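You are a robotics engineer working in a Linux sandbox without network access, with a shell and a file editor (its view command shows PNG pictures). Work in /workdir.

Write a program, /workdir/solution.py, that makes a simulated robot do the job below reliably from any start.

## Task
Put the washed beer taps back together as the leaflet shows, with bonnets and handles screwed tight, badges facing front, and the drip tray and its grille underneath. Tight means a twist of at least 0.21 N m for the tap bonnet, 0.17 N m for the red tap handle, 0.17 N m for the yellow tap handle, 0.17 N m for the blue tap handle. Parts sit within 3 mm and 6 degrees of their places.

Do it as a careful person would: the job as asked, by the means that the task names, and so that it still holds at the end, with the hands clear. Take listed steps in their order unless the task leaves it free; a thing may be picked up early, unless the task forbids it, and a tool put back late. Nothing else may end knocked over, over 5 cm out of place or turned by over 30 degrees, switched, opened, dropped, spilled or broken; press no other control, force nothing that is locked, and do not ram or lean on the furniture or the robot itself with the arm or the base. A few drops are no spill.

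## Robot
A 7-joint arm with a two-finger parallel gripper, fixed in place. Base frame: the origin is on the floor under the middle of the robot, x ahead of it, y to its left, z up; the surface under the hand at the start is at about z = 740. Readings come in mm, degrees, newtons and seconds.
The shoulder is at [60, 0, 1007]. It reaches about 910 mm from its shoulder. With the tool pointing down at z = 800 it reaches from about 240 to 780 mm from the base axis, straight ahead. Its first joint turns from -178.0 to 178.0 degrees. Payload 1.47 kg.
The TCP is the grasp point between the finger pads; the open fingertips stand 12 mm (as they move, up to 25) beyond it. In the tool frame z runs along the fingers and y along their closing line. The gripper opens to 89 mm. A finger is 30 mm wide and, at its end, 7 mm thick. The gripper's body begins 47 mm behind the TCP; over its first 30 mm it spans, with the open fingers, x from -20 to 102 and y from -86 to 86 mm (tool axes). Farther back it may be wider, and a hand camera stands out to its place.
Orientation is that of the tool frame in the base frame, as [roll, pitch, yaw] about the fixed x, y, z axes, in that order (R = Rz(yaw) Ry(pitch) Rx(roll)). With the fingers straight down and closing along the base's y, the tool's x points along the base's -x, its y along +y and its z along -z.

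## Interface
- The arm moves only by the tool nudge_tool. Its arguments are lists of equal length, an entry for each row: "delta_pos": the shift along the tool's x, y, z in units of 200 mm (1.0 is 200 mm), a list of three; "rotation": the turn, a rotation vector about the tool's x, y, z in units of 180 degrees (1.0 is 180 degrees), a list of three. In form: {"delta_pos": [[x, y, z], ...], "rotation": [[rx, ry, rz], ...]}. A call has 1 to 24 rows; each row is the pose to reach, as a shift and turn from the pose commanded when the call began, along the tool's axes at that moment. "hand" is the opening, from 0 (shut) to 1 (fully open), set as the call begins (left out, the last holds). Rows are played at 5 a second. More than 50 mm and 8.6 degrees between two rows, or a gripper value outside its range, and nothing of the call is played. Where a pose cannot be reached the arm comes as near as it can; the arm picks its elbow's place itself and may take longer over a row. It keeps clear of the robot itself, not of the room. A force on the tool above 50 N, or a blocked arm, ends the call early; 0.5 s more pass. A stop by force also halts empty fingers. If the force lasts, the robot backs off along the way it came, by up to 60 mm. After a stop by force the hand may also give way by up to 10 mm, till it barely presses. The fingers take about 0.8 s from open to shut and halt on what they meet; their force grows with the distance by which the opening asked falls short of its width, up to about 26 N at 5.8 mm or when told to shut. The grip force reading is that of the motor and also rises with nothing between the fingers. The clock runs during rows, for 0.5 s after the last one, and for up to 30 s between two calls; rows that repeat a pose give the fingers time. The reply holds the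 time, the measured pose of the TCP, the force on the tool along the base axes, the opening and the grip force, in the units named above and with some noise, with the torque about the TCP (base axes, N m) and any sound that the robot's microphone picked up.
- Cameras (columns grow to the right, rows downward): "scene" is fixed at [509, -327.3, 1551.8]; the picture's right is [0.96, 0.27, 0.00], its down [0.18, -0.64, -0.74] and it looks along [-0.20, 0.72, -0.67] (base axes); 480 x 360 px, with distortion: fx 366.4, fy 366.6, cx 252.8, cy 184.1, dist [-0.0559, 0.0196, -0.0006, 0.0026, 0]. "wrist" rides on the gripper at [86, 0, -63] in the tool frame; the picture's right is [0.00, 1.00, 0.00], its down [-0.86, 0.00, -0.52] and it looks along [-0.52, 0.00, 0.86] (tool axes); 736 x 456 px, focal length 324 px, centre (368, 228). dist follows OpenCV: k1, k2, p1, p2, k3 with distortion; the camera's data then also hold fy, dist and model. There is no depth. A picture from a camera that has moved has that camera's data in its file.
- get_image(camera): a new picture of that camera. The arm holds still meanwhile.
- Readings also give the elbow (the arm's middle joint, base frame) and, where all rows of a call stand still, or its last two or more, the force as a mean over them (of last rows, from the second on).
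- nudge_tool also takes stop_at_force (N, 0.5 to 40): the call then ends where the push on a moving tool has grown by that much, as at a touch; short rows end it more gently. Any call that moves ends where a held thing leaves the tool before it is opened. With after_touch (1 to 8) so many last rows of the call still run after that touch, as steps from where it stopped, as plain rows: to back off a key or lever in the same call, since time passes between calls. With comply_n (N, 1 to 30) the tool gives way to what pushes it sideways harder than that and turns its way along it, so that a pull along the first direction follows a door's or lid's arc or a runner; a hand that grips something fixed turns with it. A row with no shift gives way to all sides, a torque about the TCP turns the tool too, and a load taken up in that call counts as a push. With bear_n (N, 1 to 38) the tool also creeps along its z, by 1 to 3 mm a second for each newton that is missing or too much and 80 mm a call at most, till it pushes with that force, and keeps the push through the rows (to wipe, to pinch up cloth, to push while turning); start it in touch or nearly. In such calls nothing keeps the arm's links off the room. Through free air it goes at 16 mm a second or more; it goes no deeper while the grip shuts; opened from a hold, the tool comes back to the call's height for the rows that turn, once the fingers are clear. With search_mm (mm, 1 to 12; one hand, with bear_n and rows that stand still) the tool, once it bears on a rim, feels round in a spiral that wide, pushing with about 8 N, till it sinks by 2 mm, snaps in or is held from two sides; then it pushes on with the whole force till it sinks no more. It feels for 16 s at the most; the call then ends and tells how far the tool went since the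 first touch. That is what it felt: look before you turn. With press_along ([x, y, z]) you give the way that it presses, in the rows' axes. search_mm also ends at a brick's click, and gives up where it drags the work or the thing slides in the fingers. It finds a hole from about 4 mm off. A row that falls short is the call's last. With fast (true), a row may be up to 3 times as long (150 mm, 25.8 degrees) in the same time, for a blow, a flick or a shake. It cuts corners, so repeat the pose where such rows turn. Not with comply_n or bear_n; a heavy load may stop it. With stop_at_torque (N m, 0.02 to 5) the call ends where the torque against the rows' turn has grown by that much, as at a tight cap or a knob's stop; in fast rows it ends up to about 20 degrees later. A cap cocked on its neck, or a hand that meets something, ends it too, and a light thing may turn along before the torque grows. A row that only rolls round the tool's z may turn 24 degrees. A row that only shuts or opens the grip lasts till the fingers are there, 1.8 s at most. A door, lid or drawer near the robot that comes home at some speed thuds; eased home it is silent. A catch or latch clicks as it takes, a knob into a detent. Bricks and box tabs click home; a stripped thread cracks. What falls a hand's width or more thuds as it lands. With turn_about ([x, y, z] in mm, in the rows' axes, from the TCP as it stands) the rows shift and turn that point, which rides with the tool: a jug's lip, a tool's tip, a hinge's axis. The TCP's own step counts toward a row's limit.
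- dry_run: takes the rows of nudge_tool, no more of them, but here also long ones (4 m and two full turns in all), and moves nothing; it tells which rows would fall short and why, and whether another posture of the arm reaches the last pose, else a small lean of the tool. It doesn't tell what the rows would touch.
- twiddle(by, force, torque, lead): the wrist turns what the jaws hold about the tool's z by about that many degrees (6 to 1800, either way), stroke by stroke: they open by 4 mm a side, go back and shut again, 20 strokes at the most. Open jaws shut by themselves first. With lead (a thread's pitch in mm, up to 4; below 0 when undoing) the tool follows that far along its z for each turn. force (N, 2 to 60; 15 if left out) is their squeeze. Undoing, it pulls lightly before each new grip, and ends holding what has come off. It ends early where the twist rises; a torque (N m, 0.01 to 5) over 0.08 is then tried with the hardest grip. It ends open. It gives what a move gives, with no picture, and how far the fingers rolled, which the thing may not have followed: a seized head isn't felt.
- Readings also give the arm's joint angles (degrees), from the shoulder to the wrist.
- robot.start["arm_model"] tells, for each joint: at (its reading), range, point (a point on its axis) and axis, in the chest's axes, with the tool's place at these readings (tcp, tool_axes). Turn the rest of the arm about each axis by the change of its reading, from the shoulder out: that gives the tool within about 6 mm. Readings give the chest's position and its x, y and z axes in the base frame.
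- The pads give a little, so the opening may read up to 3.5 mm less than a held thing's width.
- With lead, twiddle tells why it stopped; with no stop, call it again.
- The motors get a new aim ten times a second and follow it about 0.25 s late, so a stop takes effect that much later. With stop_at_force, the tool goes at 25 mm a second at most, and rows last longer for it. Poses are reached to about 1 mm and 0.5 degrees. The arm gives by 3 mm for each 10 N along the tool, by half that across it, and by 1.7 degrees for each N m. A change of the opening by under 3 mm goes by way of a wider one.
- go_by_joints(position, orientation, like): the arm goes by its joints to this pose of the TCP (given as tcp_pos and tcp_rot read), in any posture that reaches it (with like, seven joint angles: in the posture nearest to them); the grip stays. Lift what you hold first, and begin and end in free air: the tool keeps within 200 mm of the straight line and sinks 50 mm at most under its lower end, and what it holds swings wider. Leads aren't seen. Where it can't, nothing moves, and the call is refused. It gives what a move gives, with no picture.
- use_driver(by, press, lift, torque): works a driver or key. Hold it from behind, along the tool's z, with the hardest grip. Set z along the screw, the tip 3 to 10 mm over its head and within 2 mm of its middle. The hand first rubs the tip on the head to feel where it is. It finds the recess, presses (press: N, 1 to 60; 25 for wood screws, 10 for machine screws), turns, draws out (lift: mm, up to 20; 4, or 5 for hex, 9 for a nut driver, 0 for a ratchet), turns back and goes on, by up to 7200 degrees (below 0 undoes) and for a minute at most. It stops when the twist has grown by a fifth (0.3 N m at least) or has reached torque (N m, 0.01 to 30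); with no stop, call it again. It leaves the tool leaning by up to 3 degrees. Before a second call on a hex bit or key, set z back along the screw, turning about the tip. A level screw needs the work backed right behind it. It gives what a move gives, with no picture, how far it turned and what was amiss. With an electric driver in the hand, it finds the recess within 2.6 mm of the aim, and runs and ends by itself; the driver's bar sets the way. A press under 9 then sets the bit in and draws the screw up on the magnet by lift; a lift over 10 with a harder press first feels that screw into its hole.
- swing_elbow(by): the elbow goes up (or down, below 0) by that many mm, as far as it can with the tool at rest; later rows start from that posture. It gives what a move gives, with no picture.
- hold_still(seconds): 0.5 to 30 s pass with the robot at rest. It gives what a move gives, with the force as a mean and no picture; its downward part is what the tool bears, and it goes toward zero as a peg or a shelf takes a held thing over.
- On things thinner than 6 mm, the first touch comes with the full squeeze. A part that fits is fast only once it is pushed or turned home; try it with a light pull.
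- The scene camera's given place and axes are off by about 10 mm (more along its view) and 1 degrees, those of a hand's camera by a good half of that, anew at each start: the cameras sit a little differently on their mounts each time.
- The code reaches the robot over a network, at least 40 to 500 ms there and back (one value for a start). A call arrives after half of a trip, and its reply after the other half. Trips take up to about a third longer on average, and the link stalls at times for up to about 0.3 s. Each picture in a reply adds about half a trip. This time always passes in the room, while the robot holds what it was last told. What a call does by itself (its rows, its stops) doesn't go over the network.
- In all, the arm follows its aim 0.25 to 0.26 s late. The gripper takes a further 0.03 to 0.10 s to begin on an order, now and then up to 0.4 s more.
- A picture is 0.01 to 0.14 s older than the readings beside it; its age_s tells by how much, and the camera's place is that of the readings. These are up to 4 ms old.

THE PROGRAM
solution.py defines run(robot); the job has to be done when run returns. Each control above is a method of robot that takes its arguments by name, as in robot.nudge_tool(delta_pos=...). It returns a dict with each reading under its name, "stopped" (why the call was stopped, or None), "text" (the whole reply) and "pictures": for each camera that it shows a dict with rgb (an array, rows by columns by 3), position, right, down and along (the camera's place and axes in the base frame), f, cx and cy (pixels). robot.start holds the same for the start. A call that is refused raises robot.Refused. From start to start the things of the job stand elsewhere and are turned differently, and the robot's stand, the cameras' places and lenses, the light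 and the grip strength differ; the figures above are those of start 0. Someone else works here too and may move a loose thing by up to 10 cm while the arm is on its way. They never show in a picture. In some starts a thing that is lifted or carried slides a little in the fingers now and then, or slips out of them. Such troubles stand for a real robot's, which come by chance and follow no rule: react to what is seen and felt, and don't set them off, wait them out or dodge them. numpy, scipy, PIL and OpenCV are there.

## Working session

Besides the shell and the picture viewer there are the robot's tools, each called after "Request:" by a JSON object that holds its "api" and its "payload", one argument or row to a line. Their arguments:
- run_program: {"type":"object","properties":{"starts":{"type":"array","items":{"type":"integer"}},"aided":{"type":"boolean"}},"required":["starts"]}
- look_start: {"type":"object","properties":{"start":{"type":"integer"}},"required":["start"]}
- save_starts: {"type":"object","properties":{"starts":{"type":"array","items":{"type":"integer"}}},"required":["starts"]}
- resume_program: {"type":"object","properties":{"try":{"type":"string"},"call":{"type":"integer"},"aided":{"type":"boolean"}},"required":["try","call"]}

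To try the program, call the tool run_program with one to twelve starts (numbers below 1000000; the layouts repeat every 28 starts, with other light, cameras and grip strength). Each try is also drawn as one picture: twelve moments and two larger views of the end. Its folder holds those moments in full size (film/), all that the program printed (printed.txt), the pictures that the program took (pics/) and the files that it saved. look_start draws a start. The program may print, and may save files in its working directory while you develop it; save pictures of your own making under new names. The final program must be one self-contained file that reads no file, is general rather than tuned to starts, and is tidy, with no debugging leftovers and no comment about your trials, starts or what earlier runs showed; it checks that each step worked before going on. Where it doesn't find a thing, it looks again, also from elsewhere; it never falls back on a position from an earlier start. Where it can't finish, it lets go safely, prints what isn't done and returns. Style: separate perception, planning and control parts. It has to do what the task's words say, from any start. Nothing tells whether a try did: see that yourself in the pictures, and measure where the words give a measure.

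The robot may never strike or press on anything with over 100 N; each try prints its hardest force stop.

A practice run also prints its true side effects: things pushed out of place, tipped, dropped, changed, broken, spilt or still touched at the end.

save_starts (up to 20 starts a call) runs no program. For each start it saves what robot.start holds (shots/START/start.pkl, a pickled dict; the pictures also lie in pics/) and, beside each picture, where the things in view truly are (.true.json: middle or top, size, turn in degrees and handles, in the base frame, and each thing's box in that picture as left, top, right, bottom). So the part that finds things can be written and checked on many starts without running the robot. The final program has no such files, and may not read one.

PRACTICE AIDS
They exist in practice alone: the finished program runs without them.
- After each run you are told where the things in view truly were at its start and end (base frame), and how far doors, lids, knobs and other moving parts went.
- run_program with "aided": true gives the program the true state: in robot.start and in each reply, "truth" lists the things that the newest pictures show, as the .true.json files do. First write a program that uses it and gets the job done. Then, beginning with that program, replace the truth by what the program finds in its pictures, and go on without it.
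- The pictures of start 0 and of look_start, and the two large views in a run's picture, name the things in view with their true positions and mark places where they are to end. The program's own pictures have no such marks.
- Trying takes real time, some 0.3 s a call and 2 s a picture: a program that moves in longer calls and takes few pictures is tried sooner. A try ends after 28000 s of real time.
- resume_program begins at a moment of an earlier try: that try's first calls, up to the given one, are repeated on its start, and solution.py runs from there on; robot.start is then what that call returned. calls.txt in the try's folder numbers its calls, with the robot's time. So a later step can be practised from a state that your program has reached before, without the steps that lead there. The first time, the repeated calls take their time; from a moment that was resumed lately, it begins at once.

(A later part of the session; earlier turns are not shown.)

```bash
cd /workdir; cat src/45_things.py src/50_scene.py
```

```text
# ======================================================================================
# Perception: the loose things
# ======================================================================================

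GOOD_SUPPORT = 0.5


@dataclass(eq=False)
class Thing:
    """A part. Its frame stands at the middle of its foot; a badge's face looks along -x."""
    kind: str
    frame: Frame
    colour: str = ""
    fitted_at: str = ""
    missed_grips: tuple = ()
    false_places: tuple = ()
    confirmed: bool = False

    @property
    def name(self):
        return f"{self.colour} {self.kind}".strip()

    @property
    def middle(self):
        return self.frame.outer(HEIGHT[self.kind] / 2 * UP)

    @property
    def axis(self):
        return self.frame.axes[:, 2]

    @property
    def lying(self):
        return abs(self.axis[2]) < 0.7

    @property
    def overturned(self):
        """Whether it is a bonnet on its head or a badge on its face."""
        return {"bonnet": -self.axis[2], "badge": self.frame.axes[2, 0]}.get(self.kind, 0.0) > 0.7

    @property
    def tipping(self):
        """Whether it is a badge that stands on its foot and leans backwards."""
        return self.kind == "badge" and self.axis[2] > 0.6 and -0.4 < self.frame.axes[2, 0] < -0.2

    @property
    def pivot(self):
        """A level frame at its middle."""
        return Frame(self.middle, np.eye(3))

    @property
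    def freedom(self):
        """The ways in which it may have moved on the bench. The rack sets a standing badge's turn."""
        return "xyc" if self.lying or self.kind in PANS else "xy"

    @property
    def reversed(self):
        """The same outline the other way round: a badge back to front, anything else end for end."""
        if self.kind == "badge":
            return replace(self, frame=self.frame @ Frame.flat(0, 0, 0, 180))
        return replace(self, frame=self.frame @ Frame(HEIGHT[self.kind] * UP, turn_by([180, 0, 0])))

    def pointing(self, way):
        """The same, turned about its middle till its axis points this way."""
        turn = Frame(np.zeros(3), Rotation.align_vectors([way], [self.axis])[0].as_matrix())
        return replace(self, frame=self.pivot @ turn @ self.pivot.inverse() @ self.frame)

    def shape(self, eye):
        if self.kind in RINGS:
            return sleeve_shape(eye, RADIUS[self.kind], HEIGHT[self.kind])
        if self.kind == "badge":
            return badge_shape(eye, with_stem=self.lying)
        return {"bonnet": bonnet_shape, "handle": handle_shape, "tray": tray_shape, "grille": grille_shape}[self.kind](eye)

    @property
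    def body(self):
        """Its solids, in its own frame."""
        height = HEIGHT[self.kind]
        if self.kind == "badge":
            return [Solid.rod((-BADGE_HALF, 0, BADGE_CENTRE), (BADGE_HALF, 0, BADGE_CENTRE), RADIUS["badge"]),
                    Solid.block((-5, 5), (-14, 14), (0, 22))]
        if self.kind == "tray":
            x, y = TRAY_HALF
            return ([Solid.block((-x, x), (-y, y), (0, 2))]
                    + [Solid.block((s * x, s * (x - TRAY_WALL)), (-y, y), (0, height)) for s in (-1, 1)]
                    + [Solid.block((-x, x), (s * y, s * (y - TRAY_WALL)), (0, height)) for s in (-1, 1)])
        if self.kind == "grille":
            (x, y), (long, thick) = GRILLE_HALF, FIN_HALF
            return ([Solid.block((-x, x), (-y, y), (0, GRILLE_TOP))]
                    + [Solid.block((-long, long), (y - thick, y + thick), (0, height)) for y in (-FIN_Y, FIN_Y)])
        if self.kind == "handle":
            return [Solid.rod((0, 0, 0), (0, 0, height / 2), 9.5), Solid.rod((0, 0, height / 2), (0, 0, height), RADIUS["handle"])]
        return [Solid.rod((0, 0, 0), (0, 0, height), RADIUS[self.kind])]

    @property
    def solids(self):
        return [solid.within(self.frame) for solid in self.body]


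def end_rim(eye, height, outward, radius, rounding, spread):
    """The part of an end's rim that belongs to the silhouette; outward is 1 for a top, -1 for a foot."""
    return rounded_rim(eye, height * UP, radius, rounding, spread, far=outward * (eye[2] - height) > 0)


def sleeve_shape(eye, radius, height):
    low, high, spread = 0.8, height - 0.8, facing_angle(eye, radius)
    return np.vstack([end_rim(eye, low, -1, radius, 0.8, spread), end_rim(eye, high, 1, radius, 0.8, spread),
                      flanks(eye, low * UP, high * UP, (radius, radius), spacing=1.0)])


def bonnet_shape(eye):
    """Its side mirrors the bench, so from above its top counts most. From below, its wide bore shows too."""
    radius, height = RADIUS["bonnet"], HEIGHT["bonnet"]
    outline = sleeve_shape(eye, radius, height)
    if unit(eye - height / 2 * UP)[2] > 0.4:
        return np.vstack([outline[::2], arc(height * UP, radius - 0.7, spacing=1.0)])
    if unit(eye)[2] < -0.2:
        return np.vstack([outline, arc((0, 0, 0), BONNET_BORE, spacing=1.0)])
    return outline


def handle_shape(eye):
    """A painted cone with a rounded top, on a metal ferrule, which the cone hides from above."""
    radius, height, low = RADIUS["handle"], HEIGHT["handle"], FERRULE + 2
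    spread = facing_angle(eye, 8.2 + (radius - 8.2) * (eye[2] - low) / (height - 8 - low))
    outline = [end_rim(eye, height - 4.5, 1, radius, 5.0, spread), end_rim(eye, 0.8, -1, 8.6, 0.8, min(spread, 90.0)),
               flanks(eye, low * UP, (height - 8) * UP, (8.2, radius), spacing=2.0)]
    if spread > 30:
        outline.append(flanks(eye, 2 * UP, (FERRULE - 1) * UP, (8.4, 8.4), spacing=2.0))
    if abs(unit(eye - FERRULE * UP)[2]) < 0.9:
        outline.append(arc(FERRULE * UP, 8.2, bearing(eye), 60.0, spacing=0.7))
    return np.vstack(outline)


def badge_shape(eye, with_stem):
    """The disc is a short sleeve that lies on its side; from the front, its face shows too."""
    disc = Frame(np.array([BADGE_HALF, 0.0, BADGE_CENTRE]), turn_by([0, -90, 0]))
    outline = sleeve_shape(disc.inner(eye), RADIUS["badge"], 2 * BADGE_HALF)[::2]
    if eye[0] < -0.2 * np.linalg.norm(eye):
        outline = np.vstack([outline, arc(2 * BADGE_HALF * UP, RADIUS["badge"] - 1.5, spacing=2.0)])
    outline = np.hstack([disc.outer(outline[:, :3]), outline[:, 3:] @ disc.axes.T])
    outline = outline[(np.abs(outline[:, 1]) > 15) | (outline[:, 2] > BADGE_CENTRE)]
    if with_stem:
        for (x, y), (low, high) in BADGE_STEM:
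            box = box_outline(eye, (-x, -y, low), (x, y, high), spacing=1.0, foot=not low)
            outline = np.vstack([outline, box[box[:, 2] < high - 0.1]])
    return outline


def tray_shape(eye):
    x, y = TRAY_HALF
    return np.vstack([rectangle(x - inset, y - inset, HEIGHT["tray"], corner=8.0) for inset in (0.0, TRAY_WALL)])


def grille_shape(eye):
    x, y = GRILLE_HALF
    return box_outline(eye, (-x, -y, 0.0), (x, y, GRILLE_TOP), spacing=3.0, foot=True)


def paints(tones):
    """How much each pixel shows of each of the taps' colours."""
    redness, blueness = tones[..., 1], tones[..., 2]
    return {"red": ramp(redness, 0.3, 0.5) * ramp(blueness, -0.25, -0.1),
            "yellow": ramp(-blueness, 0.45, 0.7) * ramp(-redness, -0.35, -0.25),
            "blue": ramp(blueness, 0.35, 0.5) * ramp(blueness - redness, 0.55, 0.75)}


def tones_at(views, wood, points):
    """The typical tones of some points in the views that show most of them; wood's if none does."""
    shown = [(view, view.shows(points)) for view in views]
    tones = [np.median(against_wood(view.sample(view.rgb, view.project(points[seen])), wood), axis=0)
             for view, seen in shown if seen.mean() > 0.5]
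    return np.median(tones, axis=0) if tones else np.zeros(3)


def name_ring(tones):
    """White is a washer, green a seal and brass a collar."""
    _, redness, blueness = tones
    return "seal" if redness < -0.3 else "washer" if blueness > 0.1 else "collar"


def round_tops(views, plan, height, radius):
    """Level circles at this height: their middles, each with the views that show it best."""
    circle = arc((0, 0, 0), radius, spacing=0.5)
    votes = np.array([edge_votes(edge_field(view, plan, height), plan, circle) for view in views])
    count = min(3, len(views))
    tops = []
    for point, _ in peaks(plan, best_views(votes, count), 0.58 if count > 1 else 0.5, 1.5 * radius, height):
        column, row = plan.cell(point)
        tops.append((point, [views[i] for i in np.argsort(votes[:, row, column])[-count:]]))
    return tops


def refined(thing, views, free, reaches=(4, 3, 2), pivot=None):
    """The thing, moved onto its outline in the pictures, and that outline's support."""
    frame, support = fit_shape(views, thing.frame, thing.shape, free, reaches, pivot)
    return replace(thing, frame=frame), support


def find_sleeves(views, wood, plan, floor=0.0):
    """The rings and bonnets that stand on a level."""
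    def standing(top):
        return Frame(top + (plan.frame.origin[2] + floor - top[2]) * UP, plan.frame.axes)

    found = [refined(Thing("bonnet", standing(top)), best, "xy")
             for top, best in round_tops(views, plan, floor + HEIGHT["bonnet"], RADIUS["bonnet"] - 0.3)]
    found += [refined(Thing(name_ring(tones_at(best, wood, arc(top, 7.5)[:, :3])), standing(top)), best, "xy")
              for top, best in round_tops(views, plan, floor + HEIGHT["washer"], RADIUS["washer"] - 0.3)]
    return found


def find_handles(views, wood, plan, floor=RACK_TOP["handle"]):
    found = []
    for top, best in round_tops(views, plan, floor + HEIGHT["handle"] - 4, RADIUS["handle"] - 0.5):
        paint = paints(tones_at(best, wood, arc(top, 6.0)[:, :3]))
        colour = max(paint, key=paint.get)
        if paint[colour] > 0.5:
            foot = Frame(top - (HEIGHT["handle"] - 4) * UP, plan.frame.axes)
            found.append(refined(Thing("handle", foot, colour), best, "xy"))
    return found


def find_badges(views, wood, plan):
    """The badges in their rack, by the colours of their faces in the views from their front."""
    painted = [paints(against_wood(view.rgb, wood)) for view in views]
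    found = []
    for colour in TAP_Y:
        votes, counts = 0.0, 0.0
        for view, paint in zip(views, painted):
            face = cv2.morphologyEx(paint[colour], cv2.MORPH_CLOSE, np.ones((9, 9), np.uint8))
            layers, seen = zip(*(plan.draw(view, face, RACK_SEAT + BADGE_CENTRE + rise) for rise in (-18, 0, 18)))
            ahead = plan.local[..., 0] - plan.frame.inner(view.eye)[0]
            weight = np.all(seen, axis=0) * ramp(ahead, 20.0, 90.0)
            votes = votes + weight * cv2.blur(np.mean(layers, axis=0), (3, int(36 / plan.step) | 1))
            counts = counts + weight
        fits = [refined(Thing("badge", Frame(point, plan.frame.axes) @ Frame.flat(0, 0, 0, yaw)
                              @ Frame.flat(BADGE_HALF, 0, 0), colour), views, "xyc", (8, 5, 3, 2))
                for point, _ in peaks(plan, votes / (counts + 0.4), 0.25, 30.0, RACK_SEAT)[:4] for yaw in (-10, 10)]
        found += [max(fits, key=lambda fit: fit[1])] if fits else []
    found = [badge for badge, support in found if support > GOOD_SUPPORT]
    return [refined(badge, views, "xy", (3, 2)) for badge in in_line(found)]


def in_line(badges):
    """The badges, squared to the line through them: their rack's slots all face the same way."""
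    if len(badges) < 2:
        return badges
    places = np.array([badge.frame.origin for badge in badges])
    across = bearing(np.linalg.svd(places - places.mean(axis=0))[2][0]) + 90
    turns = [wrap(across - badge.frame.yaw, 180) for badge in badges]
    if np.median(np.abs(turns)) > 10:
        return badges
    return [replace(badge, frame=badge.frame @ Frame.flat(0, 0, 0, turn)) for badge, turn in zip(badges, turns)]


def find_pan(kind, views, wood, plan):
    """The bright tray or the dark grille: the best rectangle of its size, and its outline's support."""
    half, top = (TRAY_HALF, HEIGHT["tray"] - 1) if kind == "tray" else (GRILLE_HALF, GRILLE_TOP - 1)
    tones, seen = zip(*(plan.draw(view, against_wood(view.rgb, wood)[..., 0], top) for view in views))
    count = np.maximum(np.sum(seen, axis=0), 1)
    field = np.sum([edge_field(view, plan, top) for view in views], axis=0) / count
    dark = cv2.blur(np.sum(np.multiply(tones, seen), axis=0) / count, (25, 25)) < -0.45
    outline = rectangle(*half, 0.0, corner=6.0, spacing=1.0)
    maps = [(yaw, edge_votes(field, plan, outline, yaw) * (dark == (kind == "grille"))) for yaw in np.arange(-90, 90, 2.0)]
    fits = []
    for yaw, votes in sorted(maps, key=lambda entry: -entry[1].max())[:3]:
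        point = plan.point(*cv2.minMaxLoc(votes)[3])
        fits.append(refined(Thing(kind, Frame(point, plan.frame.axes @ turn_z(yaw))), views, "xyc"))
    return max(fits, key=lambda fit: fit[1])


# ======================================================================================
# Perception: the whole scene
# ======================================================================================

WORK_X, WORK_Y = (-345.0, 150.0), (-490.0, 350.0)
STOCK = ([(kind, "", 3) for kind in RINGS + ("bonnet",)] + [("tray", "", 1), ("grille", "", 1)]
         + [(kind, colour, 1) for kind in COLOURED for colour in TAP_Y])


class Scene:
    """What is known of the bench."""

    def __init__(self, tower, survey, views):
        self.tower, self.floor = tower, tower.origin[2]
        self.survey, self.first_views = survey, views
        colours = [wood_colour(view, Plan(tower, WORK_X, WORK_Y, 4.0), 0.3) for view in views]
        self.wood = np.median([colour for colour in colours if colour is not None], axis=0)
        self.leaflet = leaflet_solid(find_leaflet(views, self.wood, tower)[0])
        self.things, self.first_things, self.lost, self.clutter, self.spots, self.slots = [], [], [], [], [], []
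        self.take_stock(views)
        self.first_things = [copy(thing) for thing in self.things]

    def loose(self, kind, colour=""):
        return [thing for thing in self.things
                if thing.kind == kind and thing.colour in ("", colour) and not thing.fitted_at]

    def fitted(self, kind, tap):
        return next((thing for thing in self.things if (thing.kind, thing.fitted_at) == (kind, tap)), None)

    def missing(self):
        return [f"{colour} {kind}".strip() for kind, colour, count in STOCK
                if sum((thing.kind, thing.colour) == (kind, colour) for thing in self.things) < count]

    def lose(self, thing, checked=False):
        """A thing is no longer where it was taken to be; if that was checked, the place stays in doubt."""
        thing.fitted_at = ""
        thing.false_places += (thing.middle,) * checked
        self.things.remove(thing)
        self.lost.append(thing)

    def seat(self, kind, tap):
        """Where a part belongs."""
        x = TRAY_X if kind in PANS else 0.0 if kind == "badge" else STUD_X
        return self.tower @ Frame.flat(x, TAP_Y.get(tap, 0.0), SEAT[kind])

    def solids(self, without=None, at_tap=None):
        """All obstacles but one thing, and but the stud that is being worked on with its parts."""
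        things = [thing for thing in self.things
                  if thing is not without and (thing.fitted_at != at_tap or thing.kind == "badge")]
        return (tower_solids(self.tower, at_tap) + [self.leaflet] + self.clutter
                + [solid for thing in things for solid in thing.solids])

    def supposing(self, thing, frame, fitted_at=""):
        """Copies of the scene and of one of its things, with that thing elsewhere."""
        scene, moved = copy(self), replace(thing, frame=frame, fitted_at=fitted_at)
        scene.things = [moved if other is thing else other for other in self.things]
        return scene, moved

    def free_slots(self, badge):
        return [slot for slot in self.slots
                if all(np.linalg.norm(other.frame.origin - slot.origin) > 20 for other in self.things if other is not badge)]

    def free_spots(self, thing):
        """A few roomy spots on the bench, neither very near to the robot nor far from it."""
        room = Space(self.solids(thing)).distance(self.spots + 3 * UP, 120.0)
        rating = room - 0.25 * np.abs(np.linalg.norm(self.spots[:, :2], axis=1) - 520)
        chosen = []
        for index in np.argsort(-rating):
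            if room[index] > HEIGHT[thing.kind] / 2 + 15 and all(np.linalg.norm(self.spots[index] - spot) > 70 for spot in chosen):
                chosen.append(self.spots[index])
        return chosen[:3]

    def around(self, point, span):
        return Plan(Frame(point * [1, 1, 0] + self.floor * UP, self.tower.axes), (-span, span), (-span, span), 1.5)

    def vacant(self, place, but=None):
        """Whether no loose thing that is known is where this one would be."""
        return all(np.linalg.norm(place.middle - other.middle) > 12 for other in self.things
                   if other is not but and not other.fitted_at and other.kind not in PANS)

    def on_plate(self, thing):
        x, y, _ = self.tower.inner(thing.middle)
        return PLATE_X[0] < x < PLATE_X[1] and abs(y) < PLATE_Y

    def spot(self, kinds, views, plan):
        """Loose things of these kinds that stand upright in some views, the clearest first."""
        found = []
        if set(kinds) & {*RINGS, "bonnet"}:
            found += find_sleeves(views, self.wood, plan)
            found += [fit for fit in find_sleeves(views, self.wood, plan, SEAT["tray"]) if self.on_plate(fit[0])] if self.lost else []
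        if "handle" in kinds:
            found += find_handles(views, self.wood, plan)
        if "badge" in kinds:
            found += find_badges(views, self.wood, plan)
        found += [find_pan(kind, views, self.wood, plan) for kind in PANS if kind in kinds]
        return [thing for thing, support in sorted(found, key=lambda fit: -fit[1])
                if support > GOOD_SUPPORT and thing.kind in kinds]

    def take_stock(self, views):
        """Find the things that are missing so far, and what else stands on the bench."""
        kinds = {name.split()[-1] for name in self.missing()}
        for thing in self.spot(kinds, views, Plan(self.tower, WORK_X, WORK_Y, 1.5)):
            if thing.name in self.missing() and self.vacant(thing):
                self.things.append(thing)
                self.slots += [thing.frame] if thing.kind == "badge" else []
        self.clutter, self.spots = find_clutter(self.first_views, self.wood, self.tower, self.leaflet, self.first_things + self.things)

    def in_place(self, thing, view):
        """Whether a view from close by shows a loose thing at its known place, which it then refines."""
        again, _ = refined(thing, [view], thing.freedom, (5, 3, 2), thing.pivot)
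        shift, turn = again.middle - thing.middle, turn_vector(again.frame.axes @ thing.frame.axes.T)
        print('      hover', shift, turn, f'{backing(view, again.frame, again.shape):.2f}')
        if np.linalg.norm(shift) > 2.5 or np.linalg.norm(turn) > 3.0 or backing(view, again.frame, again.shape) < 0.5:
            return False
        thing.frame = thing.pivot @ Frame(shift / 2, turn_by(turn / 2)) @ thing.pivot.inverse() @ thing.frame
        return True

    def find_again(self, thing, views):
        """Bring a loose thing's place up to date; False if the views don't show it about there."""
        views = self.open_views(views, thing.middle) or views
        again, support = refined(thing, views, thing.freedom, (7, 4, 3, 2), thing.pivot)
        print('      again', again.middle - thing.middle, f'{support:.2f}')
        if support < GOOD_SUPPORT - 0.1 * thing.lying:
            return False
        thing.frame = again.frame
        return True

    def novelties(self, views, near):
        """The spots on the bench that look different from the first survey, the likeliest first."""
        plan = Plan(self.tower, (-400, 220), (-560, 420), 1.5)
        news = np.max([changes(self.first_views, views, self.wood, plan, height) for height in (6, 18)], axis=0)
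        _, _, stats, middles = cv2.connectedComponentsWithStats(np.uint8(news > 0.45))
        known = Space([self.leaflet] + [solid for thing in self.things for solid in thing.solids if thing.kind not in PANS])
        rated = []
        for area, middle in zip(stats[1:, cv2.CC_STAT_AREA], middles[1:]):
            spot = plan.point(*middle)
            if area > 12 and known.distance(spot + 5 * UP, 20.0) > 2.0:
                on_rack = any(np.linalg.norm(spot - first.frame.origin) < 40 for first in self.first_things if first.kind in COLOURED)
                rated.append((np.linalg.norm(spot - near) + 250 * on_rack - 50 * np.log(min(area, 200)), spot))
        return [spot for _, spot in sorted(rated, key=lambda entry: entry[0])]

    def in_sight(self, eye, spot):
        """Whether neither the tower, with its parts, nor the leaflet hides a spot from an eye."""
        parts = [solid for thing in self.things if thing.fitted_at in TAP_Y for solid in thing.solids]
        space = Space(tower_solids(self.tower) + parts + [self.leaflet])
        return space.distance(np.linspace(spot + 10 * UP, eye, 80)[3:], 10.0).min() > 0

    def open_views(self, views, spot):
        """The nearest few of the views that show a spot."""
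        views = [view for view in views if view.shows(spot[None])[0] and self.in_sight(view.eye, spot)]
        return sorted(views, key=lambda view: np.linalg.norm(view.eye - spot))[:6]

    def sight_standing(self, thing, views, plan):
        """Sightings of a lost thing at the places on a plan where one like it seems to stand."""
        for found in self.spot({thing.kind}, views, plan):
            if found.name == thing.name and self.vacant(found):
                yield from self.sight(thing, views, found.frame.origin * [1, 1, 0] + self.floor * UP, found)

    def doubt(self, found):
        """What speaks against a sighting: it cuts into something, or its outline was there all along."""
        balls = np.vstack([solid.balls(3.0) for solid in found.solids])
        gaps = np.minimum(Space(tower_solids(self.tower)).distance(balls[:, :3], 10.0), balls[:, 2] - self.floor) - balls[:, 3]
        clash, views = 0.5 * ramp(-gaps.min(), 3.0, 7.0), self.open_views(self.first_views, found.middle)
        if not views or any(first.kind == found.kind and np.linalg.norm(first.middle - found.middle) < 15 for first in self.first_things):
            return clash
        return max(np.median([backing(view, found.frame, found.shape) for view in views]) - 0.4, clash)

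    def sight(self, thing, views, spot, standing=None):
        """The ways in which a lost thing may be at a spot, each with a rating, the best first."""
        views = self.open_views(views, spot)
        if len(views) < 2:
            return
        slots = [slot @ Frame.flat(0, 0, 0, 180 * (abs(wrap(slot.yaw - thing.frame.yaw)) > 90))
                 for slot in self.free_slots(thing) if thing.kind == "badge" and np.linalg.norm(slot.origin - spot) < 50]
        fallen = [(found, support - self.doubt(found)) for found, support in find_fallen(thing, views, spot)]
        fits = [max(fallen, key=lambda fit: fit[1])]
        fits += [fit for slot in slots for fit in settled(replace(thing, frame=slot), views)]
        if standing:
            found, support = refined(standing, views, standing.freedom + "z", pivot=standing.pivot)
            fits.append((found, support + 0.1 * (not slots) - self.doubt(found)))
        for found, support in sorted(fits, key=lambda fit: -fit[1]):
            yield recognised(found, views, self.wood), support + 0.12 * (thing.kind in PANS + ("badge",))
```

```bash
cd /workdir; cat src/60_reach.py; cat src/48_room.py
```

```text
# ======================================================================================
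# Planning: what the arm can reach without touching anything
# ======================================================================================

SHOULDER = np.array([60.0, 0.0, 1007.0])
UPPER_ARM, FOREARM, FOREARM_BEND = 297.7, 351.2, 12.75
WRIST_LENGTH, WRIST_OFFSET = 246.8, 76.0
LONGEST_STRETCH, WIDEST_TWIST = 642.0, 155.0
BODY_MIDDLE, BODY_RADIUS, BODY_TOP = (-100.0, 0.0), 228.0, 1150.0
FULL_OPENING = 89.0
AMPLE, OUT_OF_REACH = 40.0, -99.0


@dataclass
class Posture:
    """The arm with its elbow up, for one tool pose; swivel, bend and twist are its last joints."""
    neck: np.ndarray
    wrist: np.ndarray
    forearm: np.ndarray
    stretch: float
    swivel: float
    bend: float
    twist: float

    @classmethod
    def of(cls, pose):
        axes, sign = pose.axes, -1 if pose.bent_up else 1
        along = axes[:, 2]
        neck = pose.point - WRIST_LENGTH * along
        outward = heading(bearing(neck - SHOULDER))
        for _ in range(6):
            wrist = neck - WRIST_OFFSET * outward
            span = wrist - SHOULDER
            stretch, side = np.sqrt(span @ span), bearing(span)
            cosine = (FOREARM ** 2 + stretch ** 2 - UPPER_ARM ** 2) / (2 * FOREARM * stretch)
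            slope = np.arcsin(span[2] / stretch) - np.arccos(min(cosine, 1.0)) - np.radians(FOREARM_BEND)
            forearm = np.cos(slope) * heading(side) + np.sin(slope) * UP
            outward = unit(outward + 2 * sign * unit(forearm - (forearm @ along) * along))
        below = np.sin(slope) * heading(side) - np.cos(slope) * UP
        swivel = bearing([sign * along @ below, sign * along @ heading(side + 90)])
        twist = bearing([outward @ axes[:, 0], -outward @ axes[:, 1]])
        level_twist = azimuth(pose.point) - pose.yaw - 180.0
        return cls(neck, wrist, forearm, stretch, swivel, sign * np.degrees(np.arccos(forearm @ along)),
                   level_twist + wrap(twist - level_twist))

    @property
    def possible(self):
        clear_of_body = np.linalg.norm(self.wrist[:2] - BODY_MIDDLE) > BODY_RADIUS or self.wrist[2] > BODY_TOP
        return (clear_of_body and 200 < self.stretch < LONGEST_STRETCH and abs(self.twist) < WIDEST_TWIST
                and abs(self.swivel) < 125 and (self.bend > 18 or self.bend < -6))

    @property
    def joints(self):
        return [azimuth(self.wrist), -10.0, 0.0, 100.0, self.swivel, self.bend, self.twist]

    @property
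    def balls(self):
        centres = [(self.neck + self.wrist) / 2] + [self.wrist - back * self.forearm for back in range(0, 250, 60)]
        return np.column_stack([centres, np.full(len(centres), 62.0)])


def azimuth(point):
    return bearing(point - SHOULDER)


def unwound(pose):
    """The same pose, with the whole turns of its yaw that suit the last joint's range."""
    middle = azimuth(pose.point) - 180.0
    return replace(pose, yaw=middle + wrap(pose.yaw - middle))


def postured(pose):
    """The same pose, with the wrist bent the other way if only that reaches it."""
    other = replace(pose, bent_up=not pose.bent_up)
    return other if not Posture.of(pose).possible and Posture.of(other).possible else pose


@lru_cache(maxsize=None)
def hand_balls(opening):
    """The fingers and the rest of the hand in the tool's frame, each with a margin."""
    tip, gap = fingertip_depth(opening), opening / 2
    fingers, rest = [], []
    for side in (-1, 1):
        fingers += [Solid.block((-15.5, 15.5), (side * gap, side * (gap + 7)), (tip - 16, tip)).balls(7),
                    Solid.block((-16, 16), (side * gap, side * (gap + 14)), (tip - 48, tip - 15)).balls(7)]
        rest.append(Solid.block((-15, 15), (side * (gap - 8), side * (gap + 42)), (-70, tip - 52)).balls(15))
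    rest += [Solid.block((-20, 20), (-50, 50), (-90, -47)).balls(20), Solid.block((-37, 37), (-50, 50), (-160, -80)).balls(37),
             Solid.block((-56, -26), (-17, 17), (-116, -80)).balls(15), Solid.block((70, 102), (-13, 13), (-94, -62)).balls(13),
             Solid.block((30, 80), (-13, 13), (-115, -80)).balls(13), Solid.rod((0, 0, -140), (0, 0, -300), 43).balls(43)]
    return np.vstack(fingers) + [0, 0, 0, 1.0], np.vstack(rest) + [0, 0, 0, 5.0]


class Room:
    """Tells how clear the hand, what it holds and the forearm are of the bench and of some solids."""

    def __init__(self, solids, floor, opening, load=()):
        self.space, self.floor = Space(solids), floor
        fingers, rest = hand_balls(round(opening))
        self.low = np.vstack([fingers] + [solid.balls(13) for solid in load])
        self.hand = np.vstack([self.low, rest])

    def clearance(self, *poses, strict=True):
        """The least clearance at these poses. The fingers and their load may touch the bench."""
        balls = []
        for pose in poses:
            posture = Posture.of(pose)
            if strict and not posture.possible:
                return OUT_OF_REACH
            balls.append(np.vstack([np.column_stack([pose.frame.outer(self.hand[:, :3]), self.hand[:, 3]]), posture.balls]))
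        balls = np.array(balls)
        least = min(AMPLE, (balls[:, len(self.low):, 2] - balls[:, len(self.low):, 3]).min() - self.floor)
        for group in np.split(balls, [len(self.low), len(self.hand)], axis=1):
            distances = self.space.distance(group[..., :3], AMPLE + group[..., 3].max())
            least = min(least, (distances - group[..., 3]).min())
        return float(least)

    def allows(self, start, end, least):
        """Whether the straight way between two poses keeps this clearance."""
        turn = abs(end.yaw - start.yaw) + 2 * np.hypot(end.pitch - start.pitch, end.roll - start.roll)
        count = int(np.linalg.norm(end.point - start.point) / 14 + turn / 8) + 1
        poses = [start.towards(end, (i + 1) / (count + 1)) for i in range(count)]
        stride = count // 4 + 1
        strict = Posture.of(start).possible
        return all(self.clearance(*poses[first::stride], strict=strict) >= least for first in range(stride))

    def headroom(self, pose):
        return self.clearance(*(pose.raised(rise) for rise in (70, 140, 210, 280)), strict=False)

    def roomy(self, pose):
        return self.clearance(pose, strict=False) > 30.0 and self.headroom(pose) > 14.0

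    def perches(self, pose):
        """Poses above and behind a pose, from which it may be approached."""
        inward = -heading(azimuth(pose.point))
        heights = [pose.point[2]] + [z for z in self.floor + np.array([170, 270, 380, 460]) if z > pose.point[2] + 20]
        near = [pose.at_height(z).shifted(pull * inward) for z in heights for pull in (0, 70, 160)][1:]
        if abs(pose.pitch) > 15:
            away = -heading(bearing(pose.axes[:, 2]))
            near += [pose.shifted(back * away + pull * inward + rise * UP)
                     for back in (35, 90, 170) for pull in (0, 0.35 * back, 0.8 * back) for rise in (0, 0.4 * back, back)]
        return near

    def way_out(self, pose, stride):
        """Steps of so many mm from a cramped pose to a roomy one, or None."""
        inward, across = -heading(azimuth(pose.point)), heading(azimuth(pose.point) + 90)
        least = min(2.0, self.clearance(pose, strict=False) - 1.0)

        def at(cell):
            back, side, rise, turn, lean = stride * np.array(cell)
            return replace(pose.shifted(back * inward + side * across + rise * UP),
                           yaw=pose.yaw + turn / 2, pitch=pose.pitch + lean / 3)

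        origin, steps = (0,) * 5, np.vstack([np.eye(5, dtype=int), -np.eye(5, dtype=int)])
        paths, queue = {origin: [origin]}, [(0.0, origin)]
        while queue and len(paths) < 12000:
            _, cell = heappop(queue)
            for onward in (tuple(cell + step) for step in steps if tuple(cell + step) not in paths):
                gap = self.clearance(at(onward))
                paths[onward] = paths[cell] + [onward]
                if gap > 30.0 and self.roomy(at(onward)):
                    return [at(passed) for passed in paths[onward]]
                if gap >= least:
                    heappush(queue, (stride * (len(paths[onward]) - 2 * onward[0]) / 30 - gap, onward))
        return None

    def route(self, start, goal):
        """Waypoints of a way to the goal, or None."""
        way = self.open_route(start, goal)
        if way is None:
            ways_out = [[end] if self.roomy(end) else self.way_out(end, 12.0) or self.way_out(end, 7.0) or [end]
                        for end in (start, goal)]
            way = self.open_route(ways_out[0][-1], ways_out[1][-1])
            way = way and ways_out[0][1:] + way + ways_out[1][-2::-1]
        return way

    def open_route(self, start, goal):
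        """Waypoints of a short way over a few perches, as clear as can be had, or None."""
        hub = SHOULDER * [1, 1, 0] + (self.floor + 430) * UP
        hubs = [replace(start.towards(goal, share), point=hub + 380 * heading(azimuth(start.towards(goal, share).point)))
                for share in (0.0, 0.5, 1.0)]
        nodes = [start, goal] + self.perches(start) + self.perches(goal) + hubs
        gaps = np.array([self.clearance(node, strict=index > 1) for index, node in enumerate(nodes)])
        places = np.array([[*node.point, 1.5 * node.yaw, 2 * node.pitch] for node in nodes])
        for least in (30.0, 14.0, 5.0, 1.0):
            usable = (gaps >= least) | (np.arange(len(nodes)) < 2)
            costs = np.where(np.outer(usable, usable), np.linalg.norm(places[:, None] - places, axis=-1) + 40, 0)
            for end in (0, 1):
                costs[end] = costs[:, end] = costs[end] ** (1.0 if gaps[end] >= least else 1.3)
            checked = set()
            while True:
                length, before = dijkstra(costs, indices=0, return_predecessors=True)
                if np.isinf(length[1]):
                    break
                path = [1]
                while path[0]:
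                    path.insert(0, before[path[0]])
                for a, b in [leg for leg in zip(path, path[1:]) if leg not in checked]:
                    needed = min(least, gaps[a] - 1.5, gaps[b] - 1.5)
                    if not self.allows(nodes[a], nodes[b], needed):
                        costs[a, b] = costs[b, a] = 0
                        break
                    checked.add((a, b))
                else:
                    return [nodes[index] for index in path[1:]]
        return None


# ======================================================================================
# Perception: what else stands on the bench
# ======================================================================================


def never_wood(views, wood, plan, heights):
    """For each height, the cells through which no view sees the bench's wood."""
    points = np.stack([plan.points(height) for height in heights]).reshape(-1, plan.local.shape[1], 3)
    blocked = np.ones(points.shape[:2], bool)
    for view in views:
        odd, pixels = oddness(against_wood(view.smooth, wood)), view.project(points)
        blocked &= (view.sample(odd, pixels) > 0.8) | (view.sample(view.clear, pixels) < 255)
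    return blocked.reshape(len(heights), -1, points.shape[1])


def leaflet_shape(eye):
    """Its frame stands at the middle of the bottom edge, and it leans back along x."""
    top = turn_by([0, LEAFLET_LEAN, 0]) @ (LEAFLET_LENGTH * UP)
    left, right = np.array([[0, LEAFLET_HALF, LEAFLET_FOOT], [0, -LEAFLET_HALF, LEAFLET_FOOT]])
    return np.vstack([line(*ends, spacing=8.0) for ends in ((left, right), (left, left + top), (right, right + top))])


def find_leaflet(views, wood, tower):
    """The board with the leaflet, which stands behind the tower, and its outline's support."""
    plan = Plan(tower, (0, 260), (-480, 280), 3.0)
    blocked = never_wood(views, wood, plan, [0.0])[0]
    half = LEAFLET_HALF
    patches = [(0, 1.0, [(0, 15, -half, half)]), (0, -1.0, [(-15, 0, -half, half)]),
               (0, -0.2, [(0, 20, half + 5, half + 30), (0, 20, -half - 30, -half - 5)])]
    rough, _ = match_patches(plan, [blocked], np.ones_like(blocked), patches, range(-14, 15))
    return max((fit_shape(views, rough @ Frame.flat(0, y, 0), leaflet_shape, "xyc", (8, 5, 3)) for y in (-12, 0, 12)),
               key=lambda fit: fit[1])


def leaflet_solid(leaflet):
    face = leaflet @ Frame(LEAFLET_FOOT * UP, turn_by([0, LEAFLET_LEAN, 0]))
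    return Solid.block((0, 120), (-LEAFLET_HALF - 4, LEAFLET_HALF + 4), (-10, LEAFLET_LENGTH + 4)).within(face)


def find_clutter(views, wood, tower, leaflet, things):
    """Blocks that enclose all else that stands on the bench, and spots that lie well on it."""
    plan, heights, tile = Plan(tower, (-400, 200), (-660, 420), 5.0), np.arange(0, 240, 10.0), 6
    ground = plan.points(0.0)
    tops = 10.0 * np.cumprod(never_wood(views, wood, plan, heights), axis=0).sum(axis=0)

    bare = cv2.morphologyEx(np.uint8(tops == 0), cv2.MORPH_OPEN, np.ones((5, 5), np.uint8))
    outline = max(cv2.findContours(bare, cv2.RETR_EXTERNAL, cv2.CHAIN_APPROX_SIMPLE)[0], key=cv2.contourArea)
    bench = cv2.fillConvexPoly(np.zeros_like(bare), cv2.convexHull(outline), 1)
    from_edge = plan.step * cv2.distanceTransform(bench, cv2.DIST_L2, 3)
    tower_and_shade = Solid.block((PLATE_X[0], 200), (-PLATE_Y, PLATE_Y), (0, 10)).within(tower)
    known = Space([tower_and_shade] + [solid for thing in things for solid in thing.solids])
    before_leaflet = leaflet.frame.inner(ground)[..., 0] < -leaflet.half[0] - 12.0
    taken = np.uint8((tops > 0) & (known.distance(ground + 2 * UP, 20.0) > 10.0) & before_leaflet & (from_edge > 12))
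    taken = cv2.morphologyEx(taken, cv2.MORPH_OPEN, np.ones((3, 3), np.uint8)) > 0
    racked = [thing for thing in things if thing.kind in COLOURED and not (thing.fitted_at or thing.lying)]
    if racked:
        distances = np.array([np.linalg.norm((ground - thing.middle)[..., :2], axis=-1) for thing in racked])
        rack_tops = np.array([RACK_TOP[thing.kind] for thing in racked])[distances.argmin(axis=0)]
        tops = np.where(distances.min(axis=0) < 110, np.minimum(tops, rack_tops), tops)

    blocks = [Solid.rod((0, 0, 0), (0, 0, PEG_HEIGHT), 4.0).within(thing.frame) for thing in racked if thing.kind == "handle"]
    tiles = np.add.outer(np.arange(len(tops)) // tile * 1000, np.arange(tops.shape[1]) // tile)
    for cells in (taken & (tiles == index) for index in np.unique(tiles[taken])):
        x, y, _ = plan.local[cells].T
        block = Solid.block((x.min() - 3, x.max() + 3), (y.min() - 3, y.max() + 3), (0, tops[cells].max()))
        blocks.append(block.within(tower))
    return blocks, ground[::3, ::3][from_edge[::3, ::3] > 60]
```

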